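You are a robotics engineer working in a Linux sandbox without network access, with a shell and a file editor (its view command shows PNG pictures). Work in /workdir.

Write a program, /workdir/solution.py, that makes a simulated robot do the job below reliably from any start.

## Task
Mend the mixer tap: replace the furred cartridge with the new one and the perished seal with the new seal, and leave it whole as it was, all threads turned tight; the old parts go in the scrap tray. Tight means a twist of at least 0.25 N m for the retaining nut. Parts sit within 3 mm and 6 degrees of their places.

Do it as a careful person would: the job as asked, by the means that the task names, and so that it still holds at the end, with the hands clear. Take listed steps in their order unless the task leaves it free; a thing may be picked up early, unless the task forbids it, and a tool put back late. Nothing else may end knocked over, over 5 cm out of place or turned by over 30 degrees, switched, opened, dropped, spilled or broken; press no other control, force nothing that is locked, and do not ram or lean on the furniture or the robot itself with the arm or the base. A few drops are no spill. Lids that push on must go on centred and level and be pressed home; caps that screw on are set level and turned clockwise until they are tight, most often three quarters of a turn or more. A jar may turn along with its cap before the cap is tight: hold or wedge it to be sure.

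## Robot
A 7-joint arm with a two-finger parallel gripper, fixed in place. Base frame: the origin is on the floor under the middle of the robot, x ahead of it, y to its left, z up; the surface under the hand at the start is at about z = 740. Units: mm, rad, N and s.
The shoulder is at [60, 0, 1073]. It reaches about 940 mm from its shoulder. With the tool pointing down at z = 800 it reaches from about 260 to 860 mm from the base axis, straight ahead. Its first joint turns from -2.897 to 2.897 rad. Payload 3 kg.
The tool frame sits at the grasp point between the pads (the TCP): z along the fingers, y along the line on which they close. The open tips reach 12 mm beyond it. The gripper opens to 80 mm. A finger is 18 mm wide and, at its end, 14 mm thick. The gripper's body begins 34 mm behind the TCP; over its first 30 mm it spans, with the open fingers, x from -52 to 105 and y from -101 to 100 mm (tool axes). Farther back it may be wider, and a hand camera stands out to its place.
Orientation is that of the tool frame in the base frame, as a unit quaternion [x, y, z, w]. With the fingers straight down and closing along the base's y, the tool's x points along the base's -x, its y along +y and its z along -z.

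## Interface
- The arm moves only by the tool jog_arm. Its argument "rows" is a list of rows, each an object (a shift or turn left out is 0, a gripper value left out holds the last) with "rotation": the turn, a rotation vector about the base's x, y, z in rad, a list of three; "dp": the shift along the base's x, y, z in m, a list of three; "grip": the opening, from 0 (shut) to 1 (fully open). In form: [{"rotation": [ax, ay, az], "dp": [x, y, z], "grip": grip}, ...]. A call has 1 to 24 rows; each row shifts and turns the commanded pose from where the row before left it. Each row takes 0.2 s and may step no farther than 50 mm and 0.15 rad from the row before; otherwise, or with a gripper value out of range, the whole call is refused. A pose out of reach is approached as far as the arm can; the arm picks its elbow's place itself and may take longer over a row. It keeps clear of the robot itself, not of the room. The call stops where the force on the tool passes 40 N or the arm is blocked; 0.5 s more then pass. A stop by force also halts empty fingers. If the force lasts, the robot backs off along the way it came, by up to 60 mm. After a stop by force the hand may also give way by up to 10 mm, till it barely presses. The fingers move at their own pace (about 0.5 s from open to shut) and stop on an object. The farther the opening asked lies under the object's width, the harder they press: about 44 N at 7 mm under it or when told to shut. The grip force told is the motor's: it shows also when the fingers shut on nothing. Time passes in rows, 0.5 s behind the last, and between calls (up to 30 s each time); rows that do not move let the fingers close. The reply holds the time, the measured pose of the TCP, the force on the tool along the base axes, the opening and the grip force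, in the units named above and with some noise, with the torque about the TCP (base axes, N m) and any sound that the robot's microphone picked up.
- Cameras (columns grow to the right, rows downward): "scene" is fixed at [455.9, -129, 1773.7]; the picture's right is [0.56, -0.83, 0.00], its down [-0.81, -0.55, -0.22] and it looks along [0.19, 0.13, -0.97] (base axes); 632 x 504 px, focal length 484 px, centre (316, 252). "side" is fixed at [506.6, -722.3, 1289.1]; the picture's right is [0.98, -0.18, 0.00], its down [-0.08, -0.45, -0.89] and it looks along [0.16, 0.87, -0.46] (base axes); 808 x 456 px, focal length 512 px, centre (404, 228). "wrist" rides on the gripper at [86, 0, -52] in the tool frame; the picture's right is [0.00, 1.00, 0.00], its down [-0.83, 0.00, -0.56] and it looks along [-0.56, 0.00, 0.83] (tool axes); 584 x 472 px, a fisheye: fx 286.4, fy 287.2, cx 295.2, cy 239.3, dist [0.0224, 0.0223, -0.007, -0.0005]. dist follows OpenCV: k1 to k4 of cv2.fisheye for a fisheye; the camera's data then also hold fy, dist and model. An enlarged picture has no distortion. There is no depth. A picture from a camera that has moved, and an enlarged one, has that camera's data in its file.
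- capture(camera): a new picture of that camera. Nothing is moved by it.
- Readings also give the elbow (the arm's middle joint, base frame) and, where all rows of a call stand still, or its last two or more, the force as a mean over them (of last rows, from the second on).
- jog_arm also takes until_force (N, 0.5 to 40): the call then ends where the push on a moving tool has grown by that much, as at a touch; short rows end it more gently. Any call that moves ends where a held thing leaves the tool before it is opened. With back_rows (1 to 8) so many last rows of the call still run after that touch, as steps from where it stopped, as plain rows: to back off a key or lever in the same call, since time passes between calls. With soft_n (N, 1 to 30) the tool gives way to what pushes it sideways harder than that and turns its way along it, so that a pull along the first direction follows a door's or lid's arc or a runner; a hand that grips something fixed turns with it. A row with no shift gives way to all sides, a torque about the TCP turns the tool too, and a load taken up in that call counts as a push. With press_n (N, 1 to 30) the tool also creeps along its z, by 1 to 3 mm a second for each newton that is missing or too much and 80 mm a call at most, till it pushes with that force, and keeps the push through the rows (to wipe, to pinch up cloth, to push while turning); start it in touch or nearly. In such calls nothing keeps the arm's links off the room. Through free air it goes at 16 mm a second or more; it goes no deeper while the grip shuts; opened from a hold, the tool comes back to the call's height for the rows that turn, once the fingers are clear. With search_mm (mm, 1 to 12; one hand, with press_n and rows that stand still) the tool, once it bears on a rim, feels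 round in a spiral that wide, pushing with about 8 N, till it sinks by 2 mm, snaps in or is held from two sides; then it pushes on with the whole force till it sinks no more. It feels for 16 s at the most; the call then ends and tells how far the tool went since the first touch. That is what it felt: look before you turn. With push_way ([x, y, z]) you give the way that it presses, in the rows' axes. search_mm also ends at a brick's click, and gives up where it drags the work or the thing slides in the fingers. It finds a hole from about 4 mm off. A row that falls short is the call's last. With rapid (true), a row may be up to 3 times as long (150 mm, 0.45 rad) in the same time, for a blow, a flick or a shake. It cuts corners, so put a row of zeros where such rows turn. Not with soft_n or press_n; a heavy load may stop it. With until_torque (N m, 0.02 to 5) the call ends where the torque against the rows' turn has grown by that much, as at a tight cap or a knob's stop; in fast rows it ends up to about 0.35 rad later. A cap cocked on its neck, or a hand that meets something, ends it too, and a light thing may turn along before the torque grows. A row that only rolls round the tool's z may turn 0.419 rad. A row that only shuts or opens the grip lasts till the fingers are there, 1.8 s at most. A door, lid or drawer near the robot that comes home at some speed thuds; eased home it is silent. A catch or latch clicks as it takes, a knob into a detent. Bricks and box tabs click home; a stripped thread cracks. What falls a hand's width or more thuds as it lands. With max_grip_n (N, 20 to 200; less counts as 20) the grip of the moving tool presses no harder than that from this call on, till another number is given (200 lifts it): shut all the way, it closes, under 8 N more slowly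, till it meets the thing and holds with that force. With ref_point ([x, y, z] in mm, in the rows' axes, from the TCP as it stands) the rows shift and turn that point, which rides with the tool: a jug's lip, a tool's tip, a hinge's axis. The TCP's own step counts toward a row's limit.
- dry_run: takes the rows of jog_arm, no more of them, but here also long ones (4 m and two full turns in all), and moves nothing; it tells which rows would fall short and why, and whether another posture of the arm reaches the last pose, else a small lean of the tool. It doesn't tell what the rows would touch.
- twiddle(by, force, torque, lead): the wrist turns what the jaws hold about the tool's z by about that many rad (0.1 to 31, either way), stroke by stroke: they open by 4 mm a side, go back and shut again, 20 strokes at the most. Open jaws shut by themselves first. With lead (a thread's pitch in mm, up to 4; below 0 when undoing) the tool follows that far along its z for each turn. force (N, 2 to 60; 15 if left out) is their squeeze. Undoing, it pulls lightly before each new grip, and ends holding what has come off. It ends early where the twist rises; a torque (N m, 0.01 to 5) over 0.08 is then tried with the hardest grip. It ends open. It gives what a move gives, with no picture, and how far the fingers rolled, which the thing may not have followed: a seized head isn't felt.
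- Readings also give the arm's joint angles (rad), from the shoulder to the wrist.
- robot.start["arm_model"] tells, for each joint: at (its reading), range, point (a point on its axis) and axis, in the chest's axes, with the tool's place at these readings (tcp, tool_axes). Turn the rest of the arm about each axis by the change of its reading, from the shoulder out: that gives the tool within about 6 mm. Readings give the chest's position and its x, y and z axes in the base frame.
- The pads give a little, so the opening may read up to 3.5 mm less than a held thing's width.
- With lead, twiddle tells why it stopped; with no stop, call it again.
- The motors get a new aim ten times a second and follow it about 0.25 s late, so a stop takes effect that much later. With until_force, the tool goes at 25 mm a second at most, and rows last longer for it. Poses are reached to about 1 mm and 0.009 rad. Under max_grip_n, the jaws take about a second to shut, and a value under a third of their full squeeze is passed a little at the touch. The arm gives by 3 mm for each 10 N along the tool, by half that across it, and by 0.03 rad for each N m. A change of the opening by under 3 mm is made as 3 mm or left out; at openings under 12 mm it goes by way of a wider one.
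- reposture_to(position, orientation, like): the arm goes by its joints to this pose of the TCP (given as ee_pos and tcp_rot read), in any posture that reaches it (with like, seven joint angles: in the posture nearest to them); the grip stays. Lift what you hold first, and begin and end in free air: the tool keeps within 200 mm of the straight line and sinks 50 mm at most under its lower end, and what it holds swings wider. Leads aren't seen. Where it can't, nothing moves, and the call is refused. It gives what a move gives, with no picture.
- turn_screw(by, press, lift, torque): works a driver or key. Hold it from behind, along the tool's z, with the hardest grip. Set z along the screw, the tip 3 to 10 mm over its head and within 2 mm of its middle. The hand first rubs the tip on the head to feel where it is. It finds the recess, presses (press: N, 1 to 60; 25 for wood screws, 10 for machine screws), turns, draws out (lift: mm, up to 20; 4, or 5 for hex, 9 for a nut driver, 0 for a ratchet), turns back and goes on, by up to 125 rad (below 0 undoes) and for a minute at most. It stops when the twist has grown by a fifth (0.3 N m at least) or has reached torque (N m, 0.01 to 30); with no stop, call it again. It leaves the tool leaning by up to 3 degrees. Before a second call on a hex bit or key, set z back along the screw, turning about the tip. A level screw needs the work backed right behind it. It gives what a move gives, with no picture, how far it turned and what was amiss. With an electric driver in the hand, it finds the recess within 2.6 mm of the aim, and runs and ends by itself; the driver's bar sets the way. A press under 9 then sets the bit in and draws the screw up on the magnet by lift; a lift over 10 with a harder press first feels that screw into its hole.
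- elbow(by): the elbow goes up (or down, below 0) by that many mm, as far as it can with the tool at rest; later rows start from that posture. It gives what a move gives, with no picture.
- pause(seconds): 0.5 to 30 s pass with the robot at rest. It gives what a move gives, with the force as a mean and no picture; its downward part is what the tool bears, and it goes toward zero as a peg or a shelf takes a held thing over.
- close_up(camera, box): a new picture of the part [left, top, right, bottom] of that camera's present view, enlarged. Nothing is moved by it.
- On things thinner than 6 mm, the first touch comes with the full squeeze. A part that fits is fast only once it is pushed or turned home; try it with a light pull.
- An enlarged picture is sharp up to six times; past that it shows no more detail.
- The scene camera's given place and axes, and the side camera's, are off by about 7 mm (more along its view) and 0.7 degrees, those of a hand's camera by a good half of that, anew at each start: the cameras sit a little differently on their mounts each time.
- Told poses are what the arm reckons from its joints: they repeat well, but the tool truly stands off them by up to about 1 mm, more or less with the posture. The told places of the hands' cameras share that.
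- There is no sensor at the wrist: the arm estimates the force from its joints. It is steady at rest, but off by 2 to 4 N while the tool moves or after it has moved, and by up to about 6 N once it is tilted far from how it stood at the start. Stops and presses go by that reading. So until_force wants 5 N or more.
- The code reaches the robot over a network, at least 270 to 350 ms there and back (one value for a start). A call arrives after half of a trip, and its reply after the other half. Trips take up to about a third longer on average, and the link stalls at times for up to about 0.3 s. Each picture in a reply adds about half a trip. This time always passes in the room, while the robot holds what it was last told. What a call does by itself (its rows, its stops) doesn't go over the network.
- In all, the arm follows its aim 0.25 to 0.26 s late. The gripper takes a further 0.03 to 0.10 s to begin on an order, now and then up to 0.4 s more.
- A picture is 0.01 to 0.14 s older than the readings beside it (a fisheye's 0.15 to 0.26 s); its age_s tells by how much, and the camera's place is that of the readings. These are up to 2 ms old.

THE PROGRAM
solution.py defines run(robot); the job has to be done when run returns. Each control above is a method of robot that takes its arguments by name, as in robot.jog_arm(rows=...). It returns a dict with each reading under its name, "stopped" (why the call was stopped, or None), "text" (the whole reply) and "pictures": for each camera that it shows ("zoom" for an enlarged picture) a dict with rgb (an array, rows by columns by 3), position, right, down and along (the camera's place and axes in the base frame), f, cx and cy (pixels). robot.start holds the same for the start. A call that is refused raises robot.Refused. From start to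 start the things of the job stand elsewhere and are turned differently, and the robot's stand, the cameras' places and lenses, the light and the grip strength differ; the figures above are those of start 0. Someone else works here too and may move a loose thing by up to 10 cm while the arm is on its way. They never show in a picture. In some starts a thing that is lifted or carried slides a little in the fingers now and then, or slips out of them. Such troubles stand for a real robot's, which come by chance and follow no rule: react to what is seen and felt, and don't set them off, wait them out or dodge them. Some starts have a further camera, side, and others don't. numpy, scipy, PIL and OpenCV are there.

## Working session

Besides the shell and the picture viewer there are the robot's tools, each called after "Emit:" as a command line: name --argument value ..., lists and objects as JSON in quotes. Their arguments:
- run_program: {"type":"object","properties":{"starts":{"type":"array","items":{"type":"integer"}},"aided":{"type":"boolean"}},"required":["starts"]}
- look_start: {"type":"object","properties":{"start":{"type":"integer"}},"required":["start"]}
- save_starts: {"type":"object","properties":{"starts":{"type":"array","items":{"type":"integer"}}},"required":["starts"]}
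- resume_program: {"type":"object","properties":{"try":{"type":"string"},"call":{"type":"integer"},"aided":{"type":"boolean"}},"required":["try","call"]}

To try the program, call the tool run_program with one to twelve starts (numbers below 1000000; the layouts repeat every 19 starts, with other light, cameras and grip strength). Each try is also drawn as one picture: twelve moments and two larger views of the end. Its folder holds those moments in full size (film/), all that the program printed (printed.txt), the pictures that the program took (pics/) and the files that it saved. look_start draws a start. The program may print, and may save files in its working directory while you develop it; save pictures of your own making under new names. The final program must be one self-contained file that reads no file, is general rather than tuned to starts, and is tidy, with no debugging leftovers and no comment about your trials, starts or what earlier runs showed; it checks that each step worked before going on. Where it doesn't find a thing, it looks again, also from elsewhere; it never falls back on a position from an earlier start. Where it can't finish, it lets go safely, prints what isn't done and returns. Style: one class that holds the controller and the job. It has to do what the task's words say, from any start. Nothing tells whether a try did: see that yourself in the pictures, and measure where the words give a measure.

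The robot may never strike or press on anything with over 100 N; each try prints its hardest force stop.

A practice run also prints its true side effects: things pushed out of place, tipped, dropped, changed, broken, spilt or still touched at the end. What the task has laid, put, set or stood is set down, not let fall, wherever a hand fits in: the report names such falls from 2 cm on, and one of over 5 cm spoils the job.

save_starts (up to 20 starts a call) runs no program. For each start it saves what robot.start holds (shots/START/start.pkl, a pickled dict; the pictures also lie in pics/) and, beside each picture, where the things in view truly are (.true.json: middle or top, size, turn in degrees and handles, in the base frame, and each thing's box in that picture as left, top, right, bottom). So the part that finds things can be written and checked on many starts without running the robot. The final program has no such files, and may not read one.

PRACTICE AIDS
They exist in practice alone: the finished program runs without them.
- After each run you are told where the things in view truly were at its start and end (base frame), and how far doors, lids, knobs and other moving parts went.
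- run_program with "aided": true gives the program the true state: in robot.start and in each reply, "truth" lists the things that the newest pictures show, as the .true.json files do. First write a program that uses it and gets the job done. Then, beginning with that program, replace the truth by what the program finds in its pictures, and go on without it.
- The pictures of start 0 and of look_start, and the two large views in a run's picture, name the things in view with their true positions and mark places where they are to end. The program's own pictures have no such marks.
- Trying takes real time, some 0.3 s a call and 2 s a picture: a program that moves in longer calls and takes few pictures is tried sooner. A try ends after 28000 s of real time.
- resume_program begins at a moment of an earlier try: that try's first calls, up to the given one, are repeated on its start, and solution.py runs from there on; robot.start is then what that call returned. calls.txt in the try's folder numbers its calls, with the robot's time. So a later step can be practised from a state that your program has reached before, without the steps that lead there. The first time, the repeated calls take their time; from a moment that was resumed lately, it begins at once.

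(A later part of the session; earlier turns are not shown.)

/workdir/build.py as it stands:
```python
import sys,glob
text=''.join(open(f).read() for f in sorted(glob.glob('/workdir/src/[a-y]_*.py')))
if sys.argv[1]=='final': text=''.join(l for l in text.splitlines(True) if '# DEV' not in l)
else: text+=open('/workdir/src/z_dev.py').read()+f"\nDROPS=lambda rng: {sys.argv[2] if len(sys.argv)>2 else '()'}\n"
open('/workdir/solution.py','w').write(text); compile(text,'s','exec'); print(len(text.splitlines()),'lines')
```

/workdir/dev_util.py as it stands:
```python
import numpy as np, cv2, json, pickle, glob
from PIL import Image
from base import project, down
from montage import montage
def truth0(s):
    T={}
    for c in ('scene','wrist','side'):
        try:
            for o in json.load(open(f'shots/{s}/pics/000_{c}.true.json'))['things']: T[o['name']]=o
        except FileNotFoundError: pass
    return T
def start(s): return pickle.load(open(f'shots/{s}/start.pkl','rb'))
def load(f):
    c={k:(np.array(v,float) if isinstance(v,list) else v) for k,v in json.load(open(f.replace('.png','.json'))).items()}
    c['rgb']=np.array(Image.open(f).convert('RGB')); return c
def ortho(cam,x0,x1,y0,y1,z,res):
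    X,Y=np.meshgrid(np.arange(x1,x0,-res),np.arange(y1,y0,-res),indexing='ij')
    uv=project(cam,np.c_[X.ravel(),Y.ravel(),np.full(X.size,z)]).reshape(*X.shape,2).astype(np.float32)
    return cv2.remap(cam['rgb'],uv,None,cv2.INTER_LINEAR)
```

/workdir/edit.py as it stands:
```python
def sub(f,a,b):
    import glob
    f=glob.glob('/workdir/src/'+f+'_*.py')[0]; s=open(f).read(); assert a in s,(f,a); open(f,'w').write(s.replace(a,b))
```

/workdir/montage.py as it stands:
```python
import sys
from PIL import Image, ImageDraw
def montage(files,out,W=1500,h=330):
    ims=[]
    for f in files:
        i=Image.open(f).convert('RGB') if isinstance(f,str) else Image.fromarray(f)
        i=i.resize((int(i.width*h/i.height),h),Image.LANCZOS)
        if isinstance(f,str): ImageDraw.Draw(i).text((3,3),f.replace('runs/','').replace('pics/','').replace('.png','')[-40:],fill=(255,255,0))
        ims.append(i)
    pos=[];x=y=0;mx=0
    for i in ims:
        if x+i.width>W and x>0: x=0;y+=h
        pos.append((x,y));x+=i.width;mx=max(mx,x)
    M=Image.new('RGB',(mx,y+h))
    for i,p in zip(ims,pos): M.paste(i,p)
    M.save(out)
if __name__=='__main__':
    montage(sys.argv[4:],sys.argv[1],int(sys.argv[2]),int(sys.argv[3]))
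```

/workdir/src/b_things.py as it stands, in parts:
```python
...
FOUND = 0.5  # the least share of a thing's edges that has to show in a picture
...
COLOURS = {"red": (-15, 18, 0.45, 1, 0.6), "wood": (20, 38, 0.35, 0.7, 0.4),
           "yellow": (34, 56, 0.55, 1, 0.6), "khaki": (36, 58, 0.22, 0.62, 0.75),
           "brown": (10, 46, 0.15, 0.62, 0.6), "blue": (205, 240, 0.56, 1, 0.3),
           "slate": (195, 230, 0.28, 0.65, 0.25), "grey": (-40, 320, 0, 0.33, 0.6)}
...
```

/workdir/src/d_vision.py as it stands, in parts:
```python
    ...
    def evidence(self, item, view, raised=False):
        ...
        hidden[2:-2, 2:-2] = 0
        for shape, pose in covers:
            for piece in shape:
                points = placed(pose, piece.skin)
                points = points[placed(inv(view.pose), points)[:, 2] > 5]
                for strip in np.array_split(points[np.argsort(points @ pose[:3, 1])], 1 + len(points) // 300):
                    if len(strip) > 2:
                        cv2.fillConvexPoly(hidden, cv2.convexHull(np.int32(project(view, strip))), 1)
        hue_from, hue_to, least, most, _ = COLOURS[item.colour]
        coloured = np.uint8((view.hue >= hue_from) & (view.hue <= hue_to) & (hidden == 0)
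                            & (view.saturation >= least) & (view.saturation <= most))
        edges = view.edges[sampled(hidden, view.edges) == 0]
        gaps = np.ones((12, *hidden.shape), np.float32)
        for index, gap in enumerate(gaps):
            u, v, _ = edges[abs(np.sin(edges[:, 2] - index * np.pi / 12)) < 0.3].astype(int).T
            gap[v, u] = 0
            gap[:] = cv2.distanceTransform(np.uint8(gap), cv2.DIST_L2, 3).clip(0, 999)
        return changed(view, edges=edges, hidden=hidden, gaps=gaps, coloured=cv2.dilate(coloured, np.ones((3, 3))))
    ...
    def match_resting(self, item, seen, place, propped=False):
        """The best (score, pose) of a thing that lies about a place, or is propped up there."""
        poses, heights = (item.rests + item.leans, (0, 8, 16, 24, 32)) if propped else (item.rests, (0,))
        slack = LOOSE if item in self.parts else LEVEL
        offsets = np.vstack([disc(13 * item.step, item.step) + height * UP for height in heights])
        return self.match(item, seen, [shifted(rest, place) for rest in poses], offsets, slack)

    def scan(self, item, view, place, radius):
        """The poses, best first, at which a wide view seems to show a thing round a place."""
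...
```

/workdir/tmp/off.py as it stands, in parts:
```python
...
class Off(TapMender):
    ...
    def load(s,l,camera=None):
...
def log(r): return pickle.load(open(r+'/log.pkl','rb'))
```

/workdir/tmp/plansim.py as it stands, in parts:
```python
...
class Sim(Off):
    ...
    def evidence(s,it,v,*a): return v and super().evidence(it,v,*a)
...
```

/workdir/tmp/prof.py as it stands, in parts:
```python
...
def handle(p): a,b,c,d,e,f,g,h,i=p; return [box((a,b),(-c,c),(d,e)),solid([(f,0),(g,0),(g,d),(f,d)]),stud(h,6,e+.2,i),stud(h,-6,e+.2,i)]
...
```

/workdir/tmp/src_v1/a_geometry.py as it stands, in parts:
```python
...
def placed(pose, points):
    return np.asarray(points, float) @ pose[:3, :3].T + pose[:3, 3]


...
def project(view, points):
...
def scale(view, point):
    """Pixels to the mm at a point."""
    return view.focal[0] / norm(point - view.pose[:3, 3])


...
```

View /workdir/tmp/a.png

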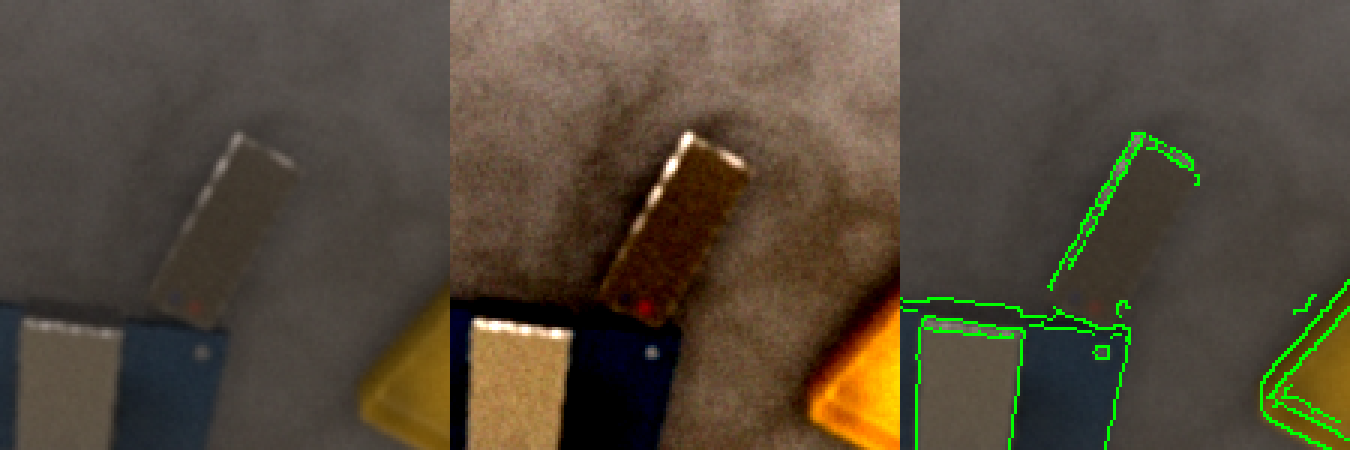

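```bash
cd /workdir && python3 - <<'E'
from edit import sub
sub('d',"""        hue_from, hue_to, least, most, _ = COLOURS[item.colour]
""","""        for other in (self.tap, self.tray, self.block):  # their rims could pass for a part of no colour
            if item in (self.handle, self.dome) and not raised:
                for point in placed(other.pose, other.shape[0].rims[:, :3]):
                    cv2.circle(hidden, np.int32(project(view, point)), int(4.5 * scale(view, point)) + 1, 1, -1)
        hue_from, hue_to, least, most, _ = COLOURS[item.colour]
""")
E
cat > tmp/f2.py <<'E'
from off import *
# wide scans for chrome parts + close matches of the false place
L=log('runs/023_start7')
for l in L:
    if l['n'] in (54,69):
        v=m.load(l); m.handle.pose=None; t0=time.time();P=m.scan(m.handle,v,np.array([578,90,900.]),450); print([placed(p,m.handle.middle) for p in P],m.scores,time.time()-t0)
    if l['n'] in (57,60,72,75):
        v=m.load(l); s,p=m.match_resting(m.handle,m.evidence(m.handle,v),np.array([520,-166,740.]),True); print(l['n'],s,placed(p,m.handle.middle))
E
python3 tmp/f2.py; grep -h "## .* examined" runs/02[0-3]_*/trace.txt | grep -v "new cartridge.*tilt [01] " | awk '{$1="";$2="";$3="";print}' | cut -c1-150
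```

```text
[array([567.3, 103.8, 746.1])] [0.41, 0.39] 3.824477195739746
57 0.11540652144390431 [ 550.1 -187.   797.4]
60 0.11256093840627569 [ 553.  -175.   778.1]
[array([571.4, 101.9, 746.3])] [0.63] 1.5469696521759033
72 0.12932508198273027 [ 550.6 -189.3  792.9]
75 0.15641159674300598 [ 523.9 -177.5  766.8]
   examined retaining nut [557.6 90.5 750.6] tilt 1 ERR [-0.4 -0.5 0.6] 0 0.91
   examined furred cartridge [ 272.6 -419.5 775.7] tilt 0 ERR [-0.4 -0.5 -0.3] 0 0.88
   examined furred cartridge [ 273.9 -418.9 775.7] tilt 0 ERR [-0.1 -0.9 -0.3] 0 0.86
   examined retaining nut [654.5 185.5 749.9] tilt 1 ERR [-1.5 0.5 -0.1] 0 0.9
   examined trim dome [608.9 127.4 755.6] tilt 0 ERR [0.9 1.4 0.6] 0 0.89
   examined new seal [787.3 89.5 880.1] tilt 25 ERR [-0.7 -0.5 1.1] 27 0.84
   examined new cartridge [ 426.5 -153.9 753.3] tilt 90 ERR [0.5 1.1 0.3] 90 0.85
   examined trim dome [482.7 33.5 755.3] tilt 0 ERR [-0.3 0.5 0.3] 0 0.9
   examined retaining nut [416.2 303.6 750.5] tilt 1 ERR [-0.8 1.6 0.5] 0 0.92
   examined handle [698.1 93.7 759.1] tilt 180 ERR [-0.9 1.7 0.1] 180 0.8
   examined new cartridge [ 707.7 -160. 753. ] tilt 90 ERR [0.7 0. 0. ] 90 0.82
   examined retaining nut [620. 203.1 750.2] tilt 1 ERR [-1. 1.1 0.2] 0 0.91
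   examined retaining nut [507.1 299.5 750. ] tilt 1 ERR [-0.9 1.5 -0. ] 0 0.91
   examined retaining nut [686.8 41.2 875.5] tilt 1 ERR [-1.2 1.2 1.5] 0 0.8
   examined furred cartridge [654.4 230. 752.9] tilt 90 ERR [-1.6 1. 0.9] 90 0.76
   examined handle [ 521.2 -185.2 740.7] tilt 62 ERR [ -47.8 -289.2 -6.3] 13 0.57
   examined handle [ 523.4 -188.7 739.9] tilt 61 ERR [ -45.6 -292.7 -7.1] 13 0.66
```

```bash
cd /workdir && python3 - <<'E'
from edit import sub
sub('f',"        if score > FOUND:\n            is_flipped","        if score > 1.2 * FOUND and placed(pose, part.skin)[:, 2].min() > self.table - 4:\n            is_flipped")
E
python3 build.py final; grep -h FAIL tmp/c1.txt tmp/c2.txt | cut -c1-260
```

```text
1350 lines
8 L13 fit retaining nut t180 [-94.  69.] h0 FAIL the retaining nut could not be gripped the right way 27s nut y-45 l15 w38>478,-190 y60 l15 | nut y0 l-1 w38>478,-190 y0 l-1 | nut y0 l-1 w38>478,-190 y0 l-1 | nut y0 l-1 w38>478,-190 y0 l-1 | nut y0 l-1 w38>478,
9 L8 scrap perished seal t0 [-101.   25.] h0 FAIL the hand can't get at the perished seal 5s 
10 L14 take_off handle t180 [ 48. -66.] h176 FAIL the hand can't get at the handle 5s push y30 l17 [ 50. -29.]
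14 L2 scrap perished seal t0 [-83.  49.] h0 FAIL the hand can't get at the perished seal 6s 
17 L14 scrap perished seal t0 [-131.   14.] h0 FAIL the hand can't get at the perished seal 9s 
18 L16 fit retaining nut t180 [-103. -100.] h0 FAIL the retaining nut could not be gripped the right way 21s nut y60 l1 w38>468,-190 y0 l1 | nut y-0 l-1 w38>468,-190 y0 l-1 | nut y0 l-1 w38>468,-190 y0 l-1 | nut y0 l-1 w38>468,-190 y0 l-1 | nut y0 l-1 w38>468,
19 L11 fit trim dome t90 [-95.  52.] h-16 FAIL the trim dome could not be gripped the right way 13s dome y164 l-48! w47 drag21>489,-170 y-0 l-48 | dome y-0 l-2 w47>487,-170 y-0 l-2 | dome y-0 l-2 w47>487,-170 y-0 l-2 | dome y-0 l-2 w47>487,-170 y-0 l-2 | dome 
20 L16 fit new seal t0 [-45. -22.] h0 FAIL the hand can't get at the new seal 6s 
26 L16 fit trim dome t90 [-154.   51.] h78 FAIL the trim dome could not be gripped the right way 14s dome y78 l-26 w47>513,50 y0 l-26 | dome y0 l-3 w47>509,50 y0 l-3 | dome y0 l-3 w47>509,50 y0 l-3 | dome y0 l-3 w47>509,50 y0 l-3 | dome y0 l-3 w47>509,50 y0 l-
28 L12 scrap perished seal t0 [42. 64.] h0 FAIL the hand can't get at the perished seal 3s 
29 L17 fit new cartridge t90 [-45. -56.] h180 FAIL the hand can't get at the new cartridge 9s push y90 l32 [ 72. -41.]
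32 L16 fit new cartridge t90 [-26.  99.] h-169 FAIL the hand can't get at the new cartridge 5s push y-90 l-0 [ 29. -16.]
33 L16 fit trim dome t90 [ 48. -59.] h-157 FAIL the hand can't get at the trim dome 2s 
40 L10 scrap furred cartridge t90 [  56. -106.] h-113 FAIL the hand can't get at the furred cartridge 8s push y120 l17 [17. 29.]
41 L12 take_off handle t14 [-89. -17.] h-56 FAIL the hand can't get at the handle 9s 
42 L1 scrap furred cartridge t90 [36. 47.] h158 FAIL the hand can't get at the furred cartridge 12s push y120 l-46 [ 29. -16.]
44 L12 fit new cartridge t90 [-89.  43.] h56 FAIL the hand can't get at the new cartridge 6s 
46 L9 take_off handle t180 [  21. -107.] h176 FAIL the hand can't get at the handle 5s 
48 L2 fit retaining nut t90 [-47.  47.] h-160 FAIL the hand can't get at the retaining nut 3s 
49 L0 fit retaining nut t0 [-76.  30.] h0 FAIL the hand can't get at the retaining nut 10s 
53 L14 fit new cartridge t90 [-91. 104.] h-101 FAIL the hand can't get at the new cartridge 21s push y-60 l17 [-16. -29.] | push y120 l-23 [  0. -33.]
60 L3 fit retaining nut t90 [-93.  43.] h-160 FAIL the hand can't get at the retaining nut 3s 
62 L8 fit handle t62 [ 17. -51.] h176 FAIL the hand can't get at the handle 4s push y-90 l-63 [ 3. 42.]
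70 L12 fit retaining nut t180 [-120. -119.] h0 FAIL the retaining nut could not be gripped the right way 34s nut y30 l1 w38>468,280 y0 l1 | nut y0 l-1 w38>468,280 y0 l-1 | nut y0 l-1 w38>468,280 y0 l-1 | nut y0 l-1 w38>468,280 y0 l-1 | nut y0 l-1 w38>468,280 y
74 L3 scrap perished seal t0 [-45.  42.] h0 FAIL the hand can't get at the perished seal 5s 
76 L10 scrap perished seal t0 [-96.  15.] h0 FAIL the hand can't get at the perished seal 8s 
77 L1 scrap furred cartridge t90 [-111.  -40.] h-169 FAIL the hand can't get at the furred cartridge 8s 
78 L13 fit trim dome t180 [-81.  17.] h0 FAIL the hand can't get at the trim dome 12s 
79 L2 take_off handle t14 [  52. -111.] h24 FAIL the hand can't get at the handle 5s push y-30 l0 [ 0. 33.]
81 L1 fit trim dome t180 [49. 27.] h0 FAIL the hand can't get at the trim dome 10s 
83 L14 fit retaining nut t90 [-19. -46.] h0 FAIL the hand can't get at the retaining nut 3s 
88 L9 fit new seal t0 [-1. 45.] h0 FAIL the hand can't get at the new seal 5s 
90 L12 fit retaining nut t180 [-46. -20.] h0 FAIL the hand can't get at the retaining nut 11s 
94 L0 fit new seal t0 [19. 53.] h0 FAIL the hand can't get at the new seal 5s 
96 L15 scrap furred cartridge t90 [-42.  44.] h0 FAIL the hand can't get at the furred cartridge 7s 
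102 L8 fit new cartridge t90 [ 28. -49.] h-158 FAIL the hand can't get at the new cartridge 19s push y90 l32 [33.  0.] | push y0 l-23 [17. 29.]
103 L10 fit retaining nut t180 [-126.   86.] h0 FAIL the retaining nut could not be gripped the right way 21s nut y-45 l1 w38>498,-140 y0 l1 | nut y-0 l-1 w38>498,-140 y0 l-1 | nut y-0 l-1 w38>498,-140 y0 l-1 | nut y0 l-1 w38>498,-140 y0 l-1 | nut y0 l-1 w38>4
108 L0 scrap perished seal t0 [-86. -62.] h0 FAIL the hand can't get at the perished seal 4s 
114 L3 scrap furred cartridge t90 [-24.  35.] h-135 FAIL the hand can't get at the furred cartridge 8s 
115 L11 scrap furred cartridge t90 [-39.  77.] h-146 FAIL the hand can't get at the furred cartridge 8s push y-90 l17 [83.  0.] | push y-60 l32 [33.  0.]
119 L8 take_off handle t62 [-166.   14.] h40 FAIL the hand can't get at the handle 4s push y90 l-46 [ 27. -32.]
```

Emit:
run_program --starts '[19,20,21,22,23,24,25,26,27,28,29,30]'

```text
start 19: the program ran to its end; ended at 759 s after 280 calls; force stops 0; side effects: none; picture: runs/024_start19/film.png
truly, at the start (base frame, mm): new cartridge middle [637.0, -55.0, 776.0], turned 141.0 degrees; new seal middle [639.0, -239.0, 765.0], turned -99.0 degrees; trim dome middle [738.0, 40.0, 873.0], turned -90.0 degrees; mixer handle middle [709.0, 40.0, 902.0], turned -90.0 degrees; scrap top [763.0, 311.0, 744.0], turned -92.0 degrees
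truly, at the end (base frame, mm): new cartridge middle [738.0, 40.0, 870.0], turned 79.0 degrees; new seal middle [738.0, 40.0, 872.0], turned -101.0 degrees; trim dome middle [738.0, 40.0, 873.0], turned -91.0 degrees; mixer handle middle [709.0, 40.0, 902.0], turned -90.0 degrees; furred cartridge middle [761.0, 331.0, 780.0], turned -92.0 degrees; perished seal middle [763.0, 297.0, 746.0], turned -55.0 degrees; scrap top [761.0, 312.0, 744.0], turned -92.0 degrees
Looking for the new cartridge.
The tap is mended.

start 20: the program ran to its end; ended at 879 s after 332 calls; force stops 0; side effects: none; picture: runs/024_start20/film.png
truly, at the start (base frame, mm): new cartridge middle [627.0, -241.0, 776.0], turned -157.0 degrees; new seal middle [597.0, -152.0, 765.0], turned -127.0 degrees; trim dome middle [688.0, 40.0, 873.0], turned -90.0 degrees; mixer handle middle [659.0, 40.0, 902.0], turned -90.0 degrees; scrap top [699.0, 355.0, 744.0], turned -68.0 degrees
truly, at the end (base frame, mm): new cartridge middle [687.0, 40.0, 870.0], turned -157.0 degrees; new seal middle [687.0, 40.0, 872.0], turned -128.0 degrees; trim dome middle [688.0, 40.0, 873.0], turned -89.0 degrees; mixer handle middle [659.0, 40.0, 902.0], turned -90.0 degrees; furred cartridge middle [693.0, 370.0, 780.0], turned -97.0 degrees; perished seal middle [706.0, 340.0, 746.0], turned -128.0 degrees; scrap top [701.0, 356.0, 744.0], turned -67.0 degrees; scrap tray middle [701.0, 356.0, 754.0], turned -67.0 degrees
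Looking for the new cartridge.
Setback: the retaining nut slipped out of the fingers.
Looking for the retaining nut.
Setback: the retaining nut slipped out of the fingers.
Looking for the retaining nut.
The tap is mended.

start 21: the program ran to its end; ended at 760 s after 282 calls; force stops 0; side effects: none; picture: runs/024_start21/film.png
truly, at the start (base frame, mm): new cartridge middle [772.0, -61.0, 776.0], turned 175.0 degrees; new seal middle [669.0, -153.0, 765.0], turned -82.0 degrees; trim dome middle [788.0, 90.0, 873.0], turned -90.0 degrees; mixer handle middle [759.0, 90.0, 902.0], turned -90.0 degrees; scrap top [778.0, 352.0, 744.0], turned -85.0 degrees
truly, at the end (base frame, mm): new cartridge middle [787.0, 90.0, 870.0], turned 173.0 degrees; new seal middle [787.0, 90.0, 872.0], turned -80.0 degrees; trim dome middle [788.0, 90.0, 873.0], turned -90.0 degrees; mixer handle middle [759.0, 90.0, 902.0], turned -90.0 degrees; furred cartridge middle [779.0, 368.0, 780.0], turned -78.0 degrees; perished seal middle [780.0, 334.0, 746.0], turned -25.0 degrees; scrap top [780.0, 351.0, 744.0], turned -85.0 degrees
Looking for the new cartridge.
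The tap is mended.

start 22: the program ran to its end; ended at 803 s after 293 calls; force stops 0; side effects: none; picture: runs/024_start22/film.png
truly, at the start (base frame, mm): new cartridge middle [742.0, -118.0, 776.0], turned -127.0 degrees; new seal middle [617.0, -127.0, 765.0], turned -58.0 degrees; trim dome middle [738.0, 40.0, 873.0], turned -90.0 degrees; mixer handle middle [709.0, 40.0, 902.0], turned -90.0 degrees; scrap top [630.0, 220.0, 744.0], turned -94.0 degrees
truly, at the end (base frame, mm): new cartridge middle [738.0, 40.0, 870.0], turned -127.0 degrees; new seal middle [738.0, 39.0, 872.0], turned -58.0 degrees; trim dome middle [738.0, 40.0, 873.0], turned -97.0 degrees; mixer handle middle [709.0, 40.0, 902.0], turned -90.0 degrees; furred cartridge middle [631.0, 201.0, 780.0], turned -94.0 degrees; perished seal middle [632.0, 235.0, 746.0], turned -34.0 degrees; scrap top [633.0, 218.0, 744.0], turned -95.0 degrees; scrap tray middle [633.0, 218.0, 754.0], turned -95.0 degrees; spares block middle [602.0, -103.0, 753.0], turned -58.0 degrees
Looking for the new cartridge.
Setback: the retaining nut slipped out of the fingers.
Looking for the retaining nut.
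The tap is mended.

start 23: the program ran to its end; ended at 649 s after 243 calls; force stops 0; side effects: none; picture: runs/024_start23/film.png
truly, at the start (base frame, mm): new cartridge middle [719.0, -292.0, 776.0], turned 151.0 degrees; new seal middle [649.0, -326.0, 765.0], turned -82.0 degrees; trim dome middle [688.0, -10.0, 873.0], turned -90.0 degrees; mixer handle middle [659.0, -10.0, 902.0], turned -90.0 degrees; scrap top [631.0, 232.0, 744.0], turned -78.0 degrees
truly, at the end (base frame, mm): new cartridge middle [687.0, -10.0, 870.0], turned 151.0 degrees; new seal middle [687.0, -10.0, 872.0], turned -81.0 degrees; retaining nut middle [571.0, 23.0, 750.0], turned 6.0 degrees; trim dome middle [489.0, 90.0, 755.0], turned -90.0 degrees; mixer handle middle [507.0, -149.0, 747.0], turned -90.0 degrees; furred cartridge middle [628.0, 247.0, 780.0], turned -78.0 degrees; perished seal middle [638.0, 213.0, 746.0], turned -138.0 degrees; scrap top [631.0, 232.0, 744.0], turned -78.0 degrees; scrap tray middle [631.0, 232.0, 754.0], turned -78.0 degrees
Looking for the new cartridge.
Setback: the retaining nut slipped out of the fingers.
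Looking for the retaining nut.
Setback: the fingers met something on the way to the retaining nut.
Setback: the hand can't get at the retaining nut.
Setback: the hand can't get at the retaining nut.
Setback: the hand can't get at the retaining nut.
Setback: the hand can't get at the retaining nut.
Setback: the hand can't get at the retaining nut.
Setback: the hand can't get at the retaining nut.
Not done: fit the retaining nut, tighten the retaining nut, fit the trim dome, fit the handle, check the scrap tray.

start 24: the program ran to its end; ended at 761 s after 279 calls; force stops 0; side effects: none; picture: runs/024_start24/film.png
truly, at the start (base frame, mm): new cartridge middle [672.0, 29.0, 776.0], turned 79.0 degrees; new seal middle [636.0, -274.0, 765.0], turned -103.0 degrees; trim dome middle [788.0, -10.0, 873.0], turned -90.0 degrees; mixer handle middle [759.0, -10.0, 902.0], turned -90.0 degrees; scrap top [736.0, 212.0, 744.0], turned -53.0 degrees
truly, at the end (base frame, mm): new cartridge middle [788.0, -11.0, 870.0], turned 154.0 degrees; new seal middle [787.0, -11.0, 872.0], turned -104.0 degrees; trim dome middle [788.0, -10.0, 873.0], turned -80.0 degrees; mixer handle middle [759.0, -10.0, 902.0], turned -90.0 degrees; furred cartridge middle [746.0, 198.0, 780.0], turned -83.0 degrees; perished seal middle [724.0, 227.0, 746.0], turned -112.0 degrees; scrap top [736.0, 212.0, 744.0], turned -53.0 degrees; scrap tray middle [736.0, 212.0, 754.0], turned -53.0 degrees
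Looking for the new cartridge.
The tap is mended.

start 25: the program ran to its end; ended at 1314 s after 310 calls; force stops 1, the hardest at 40 N; side effects: none; picture: runs/024_start25/film.png
truly, at the start (base frame, mm): new cartridge middle [642.0, -250.0, 776.0], turned -114.0 degrees; new seal middle [629.0, -142.0, 765.0], turned -81.0 degrees; trim dome middle [738.0, 140.0, 873.0], turned -90.0 degrees; mixer handle middle [709.0, 140.0, 902.0], turned -90.0 degrees; scrap top [805.0, 388.0, 744.0], turned -74.0 degrees
truly, at the end (base frame, mm): new cartridge middle [738.0, 139.0, 870.0], turned -114.0 degrees; new seal middle [738.0, 139.0, 872.0], turned -79.0 degrees; trim dome middle [738.0, 140.0, 873.0], turned -90.0 degrees; mixer handle middle [709.0, 140.0, 902.0], turned -90.0 degrees; furred cartridge middle [816.0, 355.0, 780.0], turned -74.0 degrees; perished seal middle [786.0, 382.0, 746.0], turned -74.0 degrees; scrap top [805.0, 388.0, 744.0], turned -74.0 degrees
Looking for the new cartridge.
Setback: the retaining nut did not get tight.
Setback: the arm did not get through: the force on the tool passed its limit at 40 N (the readings are from after the stop); the commanded pose is now the measured one.
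Setback: the retaining nut did not get tight.
The tap is mended.

start 26: the program ran to its end; ended at 749 s after 265 calls; force stops 0; side effects: none; picture: runs/024_start26/film.png
truly, at the start (base frame, mm): new cartridge middle [745.0, -160.0, 776.0], turned 80.0 degrees; new seal middle [543.0, -220.0, 765.0], turned -114.0 degrees; trim dome middle [688.0, 40.0, 873.0], turned -90.0 degrees; mixer handle middle [659.0, 40.0, 902.0], turned -90.0 degrees; scrap top [638.0, 278.0, 744.0], turned -113.0 degrees; spares block middle [555.0, -195.0, 753.0], turned -114.0 degrees
truly, at the end (base frame, mm): new cartridge middle [688.0, 40.0, 870.0], turned 78.0 degrees; new seal middle [687.0, 41.0, 872.0], turned -97.0 degrees; retaining nut middle [688.0, 40.0, 870.0], turned 88.0 degrees; trim dome middle [560.0, -43.0, 755.0], turned -90.0 degrees; mixer handle middle [449.0, 141.0, 747.0], turned -89.0 degrees; furred cartridge middle [645.0, 294.0, 780.0], turned -83.0 degrees; perished seal middle [631.0, 259.0, 746.0], turned -53.0 degrees; scrap top [639.0, 278.0, 744.0], turned -113.0 degrees; spares block middle [555.0, -193.0, 753.0], turned -114.0 degrees
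Looking for the new cartridge.
Setback: the retaining nut slipped out of the fingers.
Looking for the retaining nut.
Setback: the fingers missed the trim dome.
Looking for the trim dome.
Setback: there is no clear way for the hand.
Looking for the trim dome.
Setback: there is no clear way for the hand.
Looking for the trim dome.
Setback: there is no clear way for the hand.
Looking for the trim dome.
Setback: there is no clear way for the hand.
Looking for the trim dome.
Setback: there is no clear way for the hand.
Looking for the trim dome.
Setback: there is no clear way for the hand.
Looking for the trim dome.
Setback: there is no clear way for the hand.
Not done: fit the trim dome, fit the handle, check the scrap tray.

start 27: the program ran to its end; ended at 1114 s after 297 calls; force stops 0; side effects: none; picture: runs/024_start27/film.png
truly, at the start (base frame, mm): new cartridge middle [503.0, -7.0, 776.0], turned -5.0 degrees; new seal middle [633.0, -157.0, 765.0], turned -99.0 degrees; trim dome middle [688.0, 40.0, 873.0], turned -90.0 degrees; mixer handle middle [659.0, 40.0, 902.0], turned -90.0 degrees; scrap top [600.0, 290.0, 744.0], turned -106.0 degrees; spares block middle [638.0, -129.0, 753.0], turned -99.0 degrees
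truly, at the end (base frame, mm): new cartridge middle [687.0, 40.0, 870.0], turned -17.0 degrees; new seal middle [687.0, 40.0, 872.0], turned -101.0 degrees; trim dome middle [688.0, 40.0, 873.0], turned -90.0 degrees; mixer handle middle [659.0, 40.0, 902.0], turned -90.0 degrees; furred cartridge middle [603.0, 307.0, 780.0], turned -76.0 degrees; perished seal middle [596.0, 274.0, 746.0], turned -46.0 degrees; scrap top [600.0, 290.0, 744.0], turned -106.0 degrees; scrap tray middle [600.0, 290.0, 754.0], turned -106.0 degrees
Looking for the new cartridge.
Setback: the retaining nut did not come off.
The tap is mended.

start 28: the program ran to its end; ended at 885 s after 297 calls; force stops 0; side effects: none; picture: runs/024_start28/film.png
truly, at the start (base frame, mm): new cartridge middle [784.0, -3.0, 776.0], turned 177.0 degrees; new seal middle [722.0, -154.0, 765.0], turned -84.0 degrees; trim dome middle [788.0, 140.0, 873.0], turned -90.0 degrees; mixer handle middle [759.0, 140.0, 902.0], turned -90.0 degrees; scrap top [777.0, 368.0, 744.0], turned -105.0 degrees
truly, at the end (base frame, mm): new cartridge middle [787.0, 140.0, 870.0], turned 177.0 degrees; new seal middle [787.0, 139.0, 872.0], turned -83.0 degrees; trim dome middle [788.0, 140.0, 873.0], turned -90.0 degrees; mixer handle middle [759.0, 140.0, 902.0], turned -90.0 degrees; furred cartridge middle [768.0, 336.0, 780.0], turned -75.0 degrees; perished seal middle [778.0, 368.0, 746.0], turned -45.0 degrees; scrap top [778.0, 369.0, 744.0], turned -105.0 degrees
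Looking for the new cartridge.
Setback: the fingers missed the retaining nut.
Looking for the retaining nut.
The tap is mended.

start 29: the program ran to its end; ended at 748 s after 280 calls; force stops 0; side effects: none; picture: runs/024_start29/film.png
truly, at the start (base frame, mm): new cartridge middle [738.0, 31.0, 776.0], turned 130.0 degrees; new seal middle [711.0, -101.0, 765.0], turned -75.0 degrees; trim dome middle [738.0, 140.0, 873.0], turned -90.0 degrees; mixer handle middle [709.0, 140.0, 902.0], turned -90.0 degrees; scrap top [689.0, 365.0, 744.0], turned -74.0 degrees
truly, at the end (base frame, mm): new cartridge middle [737.0, 140.0, 870.0], turned 56.0 degrees; new seal middle [737.0, 140.0, 872.0], turned -75.0 degrees; trim dome middle [738.0, 140.0, 873.0], turned -90.0 degrees; mixer handle middle [709.0, 140.0, 902.0], turned -89.0 degrees; furred cartridge middle [696.0, 349.0, 780.0], turned -104.0 degrees; perished seal middle [683.0, 387.0, 746.0], turned -134.0 degrees; scrap top [692.0, 367.0, 744.0], turned -74.0 degrees; scrap tray middle [692.0, 367.0, 754.0], turned -74.0 degrees
Looking for the new cartridge.
The tap is mended.

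start 30: the program ran to its end; ended at 929 s after 282 calls; force stops 0; side effects: none; picture: runs/024_start30/film.png
truly, at the start (base frame, mm): new cartridge middle [580.0, 108.0, 776.0], turned 78.0 degrees; new seal middle [687.0, -102.0, 765.0], turned -64.0 degrees; trim dome middle [788.0, 90.0, 873.0], turned -90.0 degrees; mixer handle middle [759.0, 90.0, 902.0], turned -90.0 degrees; scrap top [744.0, 279.0, 744.0], turned -74.0 degrees
truly, at the end (base frame, mm): new cartridge middle [788.0, 89.0, 870.0], turned 78.0 degrees; trim dome middle [788.0, 90.0, 873.0], turned -90.0 degrees; mixer handle middle [759.0, 90.0, 902.0], turned -90.0 degrees; furred cartridge middle [738.0, 296.0, 780.0], turned -104.0 degrees; perished seal middle [748.0, 261.0, 746.0], turned -134.0 degrees; scrap top [744.0, 279.0, 744.0], turned -74.0 degrees; scrap tray middle [744.0, 279.0, 754.0], turned -74.0 degrees
Looking for the new cartridge.
The tap is mended.
```

```bash
cd /workdir; head -c 600 runs/024_start25/calls.txt; for s in 19 25 27 30; do echo == $s; grep -n twiddle runs/024_start$s/calls.txt | cut -c1-250; done; grep -h -B3 "nut slipped" runs/02[1-3]_*/trace.txt | cut -c1-230
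```

```text
1 2.5 s jog_arm
2 3.5 s jog_arm
3 3.9 s capture
4 22.4 s jog_arm
5 23.4 s jog_arm
6 23.7 s capture
7 28.0 s jog_arm
8 29.0 s jog_arm
9 29.3 s capture
10 31.9 s jog_arm
11 33.0 s jog_arm
12 33.2 s capture
13 36.3 s jog_arm
14 37.3 s jog_arm
15 37.6 s capture
16 41.8 s jog_arm
17 42.8 s jog_arm
18 43.2 s capture
19 49.0 s jog_arm
20 50.7 s jog_arm
21 51.7 s jog_arm
22 52.0 s capture
23 56.2 s jog_arm
24 57.2 s jog_arm
25 57.5 s capture
26 61.2 s jog_arm
27 62.2 s jog_arm
28 62.5 s capture
29 67.6 s jog_arm
30 68.6 s jog_arm
31 68.9 s capture
32 74.0 s jog_arm
33 75.1 s jog_arm
34 75.4 s close_up== 19
86:86 256.3 s twiddle
87:87 274.1 s twiddle
223:223 618.4 s twiddle
224:224 643.1 s twiddle
== 25
85:85 254.0 s twiddle
86:86 272.0 s twiddle
221:221 611.0 s twiddle
222:222 678.7 s twiddle
223:223 753.6 s twiddle
224:224 823.3 s twiddle
232:232 882.5 s twiddle
241:241 964.4 s twiddle
242:242 1035.0 s twiddle
243:243 1094.4 s twiddle
244:244 1160.8 s twiddle
252:252 1188.4 s twiddle
== 27
88:88 255.5 s twiddle
89:89 322.0 s twiddle
90:90 382.5 s twiddle
91:91 448.9 s twiddle
99:99 526.9 s twiddle
100:100 570.2 s twiddle
237:237 906.9 s twiddle
238:238 979.4 s twiddle
239:239 992.0 s twiddle
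== 30
88:88 257.0 s twiddle
89:89 274.7 s twiddle
223:223 604.9 s twiddle
224:224 672.0 s twiddle
225:225 742.8 s twiddle
226:226 809.4 s twiddle
81 jog_arm {'rows': 24} 258.7 [666.9, 128.2, 903.1] [-0.1, 1.2, 0.4] 38.4 [-0.169, 0.459, 0.4, 1.937, -0.241, 0.794, -1.388]
82 jog_arm {'rows': 24} 264.3 [654.6, 177.5, 780.7] [0.5, 0.7, -0.7] 38.4 [0.159, 0.672, 0.129, 1.918, -0.143, 0.562, -0.206]
83 jog_arm {'rows': 7} 265.6 [650.6, 194.6, 780.7] [-0.4, 0.7, -0.7] 0.0 [0.26, 0.668, 0.058, 1.916, -0.052, 0.555, 0.159] stopped in row 4: the held thing left the tool; the commanded pose is now the measured one
## 83 37 SETBACK RuntimeError: the retaining nut slipped out of the fingers
--
## 92 46 set down retaining nut [737.8 140.8 925.7] tilt 0 [456.8 281.7 755.9] [ 0. -0.]
93 jog_arm {'rows': 24} 296.4 [627.5, 195.8, 878.6] [0.5, -0.3, 0.5] 38.4 [-0.093, 0.461, 0.436, 2.021, -0.276, 0.723, -1.82]
94 jog_arm {'rows': 24} 297.9 [620.0, 198.9, 846.6] [0.3, 0.1, 0.7] 0.0 [-0.049, 0.506, 0.391, 2.044, -0.305, 0.651, -1.691] thud stopped in row 4: the held thing left the tool; the commanded pose is now the measured one
## 94 47 SETBACK the retaining nut slipped out of the fingers
--
86 twiddle {'by': -25, 'force': 40, 'lead': -1.5} 271.4 [688.5, 40.4, 887.3] [0.4, -0.4, -0.8] 38.2 [-0.475, 0.56, 0.585, 1.892, -0.435, 0.815, -3.505] it has come off its thread and is still held
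87 jog_arm {'rows': 3} 272.8 [688.5, 40.4, 887.2] [0.4, -0.4, -0.8] 38.2 [-0.475, 0.56, 0.585, 1.892, -0.436, 0.815, -3.505]
88 jog_arm {'rows': 5} 274.8 [688.2, 40.6, 899.3] [0.9, 0.7, -1.1] 7.3 [-0.483, 0.539, 0.597, 1.892, -0.421, 0.834, -3.515] stopped in row 5: the held thing left the tool; the commanded pose is now the measured one
## 88 43 SETBACK the retaining nut slipped out of the fingers
```

View /workdir/runs/024_start26/film.png

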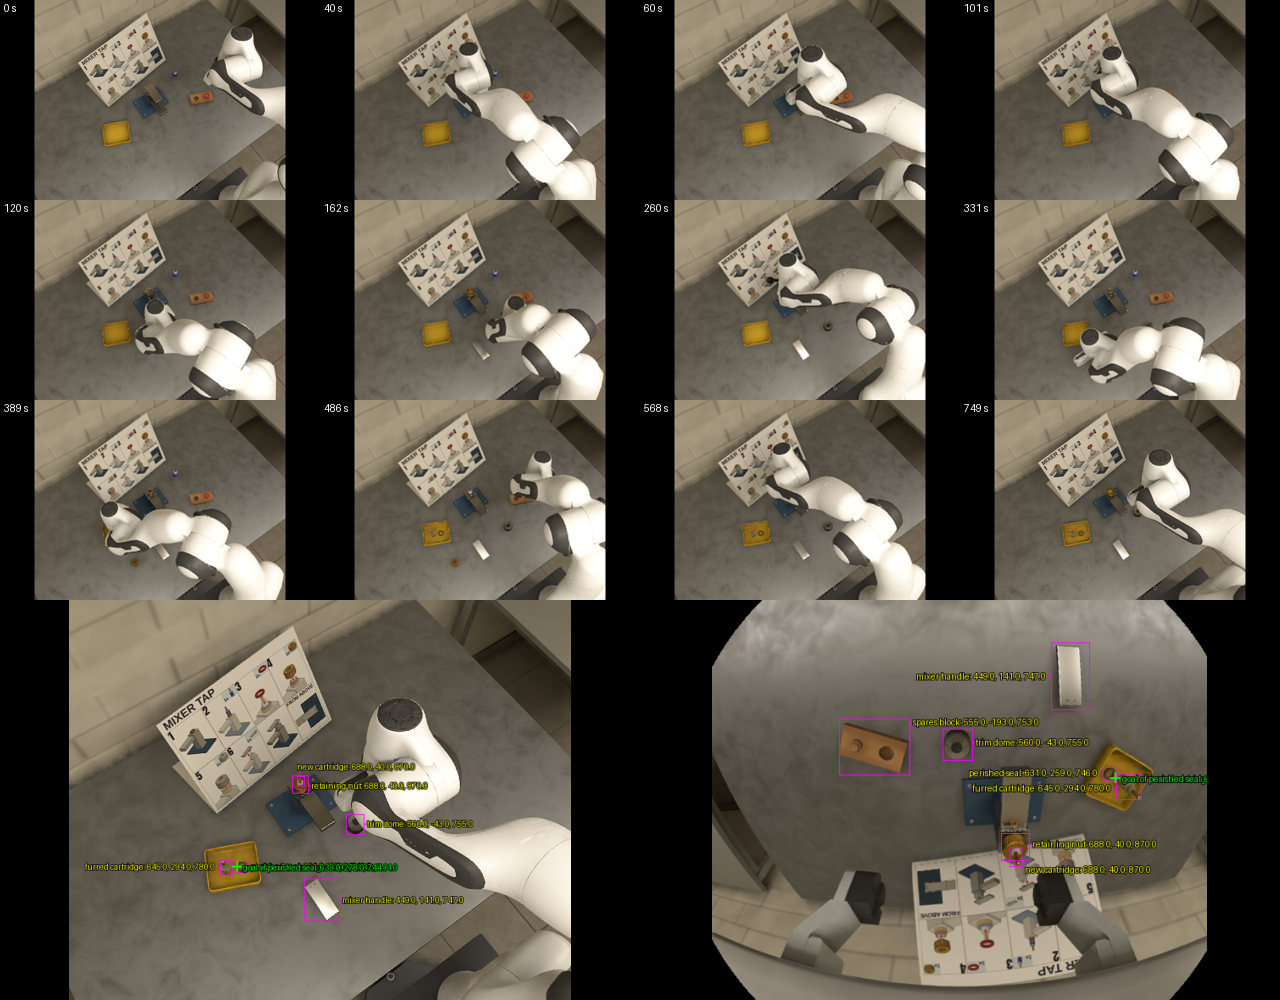

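```bash
cd /workdir && cp solution.py tmp/final_024.py && python3 - <<'E'
from edit import sub
sub('z',"            return r\n","""            if name == 'twiddle':
                t = s.truth.get('retaining nut', {}); print('##', s.n, 0, 'TW', k['by'], r['clock'], r['ee_pos'], r['contact_force'], r['gripper_width'], {x: r[x] for x in r if 'roll' in x or 'turn' in x}, (r['stopped'] or '')[:60], t.get('centre'), t.get('yaw'), t.get('tilt'), file=s.f, flush=True)
            return r
""")
E
python3 build.py dev
```

```text
1439 lines
```

Emit:
run_program --starts '[23,25,26,27,30]' --aided true

```text
start 23: the program ran to its end; ended at 606 s after 232 calls; force stops 0; side effects: none; picture: runs/025_start23/film.png
truly, at the start (base frame, mm): new cartridge middle [719.0, -292.0, 776.0], turned 151.0 degrees; new seal middle [649.0, -326.0, 765.0], turned -82.0 degrees; trim dome middle [688.0, -10.0, 873.0], turned -90.0 degrees; mixer handle middle [659.0, -10.0, 902.0], turned -90.0 degrees; scrap top [631.0, 232.0, 744.0], turned -78.0 degrees
truly, at the end (base frame, mm): new cartridge middle [688.0, -9.0, 870.0], turned 151.0 degrees; new seal middle [688.0, -10.0, 872.0], turned -156.0 degrees; retaining nut middle [473.0, -36.0, 750.0], turned 92.0 degrees; trim dome middle [488.0, 89.0, 755.0], turned -90.0 degrees; mixer handle middle [509.0, -149.0, 747.0], turned -90.0 degrees; furred cartridge middle [639.0, 214.0, 780.0], turned -86.0 degrees; perished seal middle [629.0, 249.0, 746.0], turned -137.0 degrees; scrap top [632.0, 232.0, 744.0], turned -78.0 degrees; scrap tray middle [632.0, 232.0, 754.0], turned -78.0 degrees
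Looking for the new cartridge.
Setback: the new seal slipped out of the fingers.
Looking for the new seal.
Setback: the retaining nut slipped out of the fingers.
Looking for the retaining nut.
Setback: there is no clear way for the hand.
Looking for the retaining nut.
Setback: there is no clear way for the hand.
Looking for the retaining nut.
Setback: there is no clear way for the hand.
Looking for the retaining nut.
Setback: there is no clear way for the hand.
Looking for the retaining nut.
Setback: there is no clear way for the hand.
Looking for the retaining nut.
Setback: there is no clear way for the hand.
Looking for the retaining nut.
Setback: there is no clear way for the hand.
Not done: fit the retaining nut, tighten the retaining nut, fit the trim dome, fit the handle, check the scrap tray.

start 25: the program ran to its end; ended at 797 s after 282 calls; force stops 0; side effects: none; picture: runs/025_start25/film.png
truly, at the start (base frame, mm): new cartridge middle [642.0, -250.0, 776.0], turned -114.0 degrees; new seal middle [629.0, -142.0, 765.0], turned -81.0 degrees; trim dome middle [738.0, 140.0, 873.0], turned -90.0 degrees; mixer handle middle [709.0, 140.0, 902.0], turned -90.0 degrees; scrap top [805.0, 388.0, 744.0], turned -74.0 degrees
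truly, at the end (base frame, mm): new cartridge middle [738.0, 140.0, 870.0], turned -105.0 degrees; new seal middle [737.0, 140.0, 872.0], turned -77.0 degrees; trim dome middle [738.0, 140.0, 873.0], turned -90.0 degrees; mixer handle middle [709.0, 140.0, 902.0], turned -90.0 degrees; furred cartridge middle [817.0, 355.0, 780.0], turned -74.0 degrees; perished seal middle [785.0, 382.0, 746.0], turned -73.0 degrees; scrap top [806.0, 389.0, 744.0], turned -74.0 degrees
Looking for the new cartridge.
The tap is mended.

start 26: the program ran to its end; ended at 835 s after 298 calls; force stops 0; side effects: none; picture: runs/025_start26/film.png
truly, at the start (base frame, mm): new cartridge middle [745.0, -160.0, 776.0], turned 80.0 degrees; new seal middle [543.0, -220.0, 765.0], turned -114.0 degrees; trim dome middle [688.0, 40.0, 873.0], turned -90.0 degrees; mixer handle middle [659.0, 40.0, 902.0], turned -90.0 degrees; scrap top [638.0, 278.0, 744.0], turned -113.0 degrees; spares block middle [555.0, -195.0, 753.0], turned -114.0 degrees
truly, at the end (base frame, mm): new cartridge middle [688.0, 40.0, 870.0], turned 82.0 degrees; new seal middle [688.0, 40.0, 872.0], turned -46.0 degrees; trim dome middle [688.0, 40.0, 873.0], turned -90.0 degrees; mixer handle middle [659.0, 40.0, 902.0], turned -90.0 degrees; furred cartridge middle [644.0, 295.0, 780.0], turned -92.0 degrees; perished seal middle [632.0, 263.0, 746.0], turned -53.0 degrees; scrap top [639.0, 278.0, 744.0], turned -113.0 degrees; scrap tray middle [639.0, 278.0, 754.0], turned -113.0 degrees
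Looking for the new cartridge.
Setback: the new seal slipped out of the fingers.
Looking for the new seal.
The tap is mended.

start 27: the program ran to its end; ended at 808 s after 285 calls; force stops 0; side effects: none; picture: runs/025_start27/film.png
truly, at the start (base frame, mm): new cartridge middle [503.0, -7.0, 776.0], turned -5.0 degrees; new seal middle [633.0, -157.0, 765.0], turned -99.0 degrees; trim dome middle [688.0, 40.0, 873.0], turned -90.0 degrees; mixer handle middle [659.0, 40.0, 902.0], turned -90.0 degrees; scrap top [600.0, 290.0, 744.0], turned -106.0 degrees; spares block middle [638.0, -129.0, 753.0], turned -99.0 degrees
truly, at the end (base frame, mm): new cartridge middle [688.0, 39.0, 870.0], turned -19.0 degrees; new seal middle [687.0, 39.0, 872.0], turned -101.0 degrees; trim dome middle [688.0, 40.0, 873.0], turned -90.0 degrees; mixer handle middle [659.0, 40.0, 902.0], turned -90.0 degrees; furred cartridge middle [605.0, 306.0, 780.0], turned -77.0 degrees; perished seal middle [593.0, 270.0, 746.0], turned -47.0 degrees; scrap top [600.0, 291.0, 744.0], turned -106.0 degrees; scrap tray middle [600.0, 291.0, 754.0], turned -106.0 degrees
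Looking for the new cartridge.
The tap is mended.

start 30: the program ran to its end; ended at 764 s after 282 calls; force stops 0; side effects: none; picture: runs/025_start30/film.png
truly, at the start (base frame, mm): new cartridge middle [580.0, 108.0, 776.0], turned 78.0 degrees; new seal middle [687.0, -102.0, 765.0], turned -64.0 degrees; trim dome middle [788.0, 90.0, 873.0], turned -90.0 degrees; mixer handle middle [759.0, 90.0, 902.0], turned -90.0 degrees; scrap top [744.0, 279.0, 744.0], turned -74.0 degrees
truly, at the end (base frame, mm): new cartridge middle [789.0, 90.0, 870.0], turned 78.0 degrees; trim dome middle [788.0, 90.0, 873.0], turned -90.0 degrees; mixer handle middle [759.0, 90.0, 902.0], turned -90.0 degrees; furred cartridge middle [743.0, 294.0, 780.0], turned -105.0 degrees; perished seal middle [750.0, 260.0, 746.0], turned -118.0 degrees; scrap top [744.0, 279.0, 744.0], turned -74.0 degrees; scrap tray middle [744.0, 279.0, 754.0], turned -74.0 degrees
Looking for the new cartridge.
The tap is mended.
```

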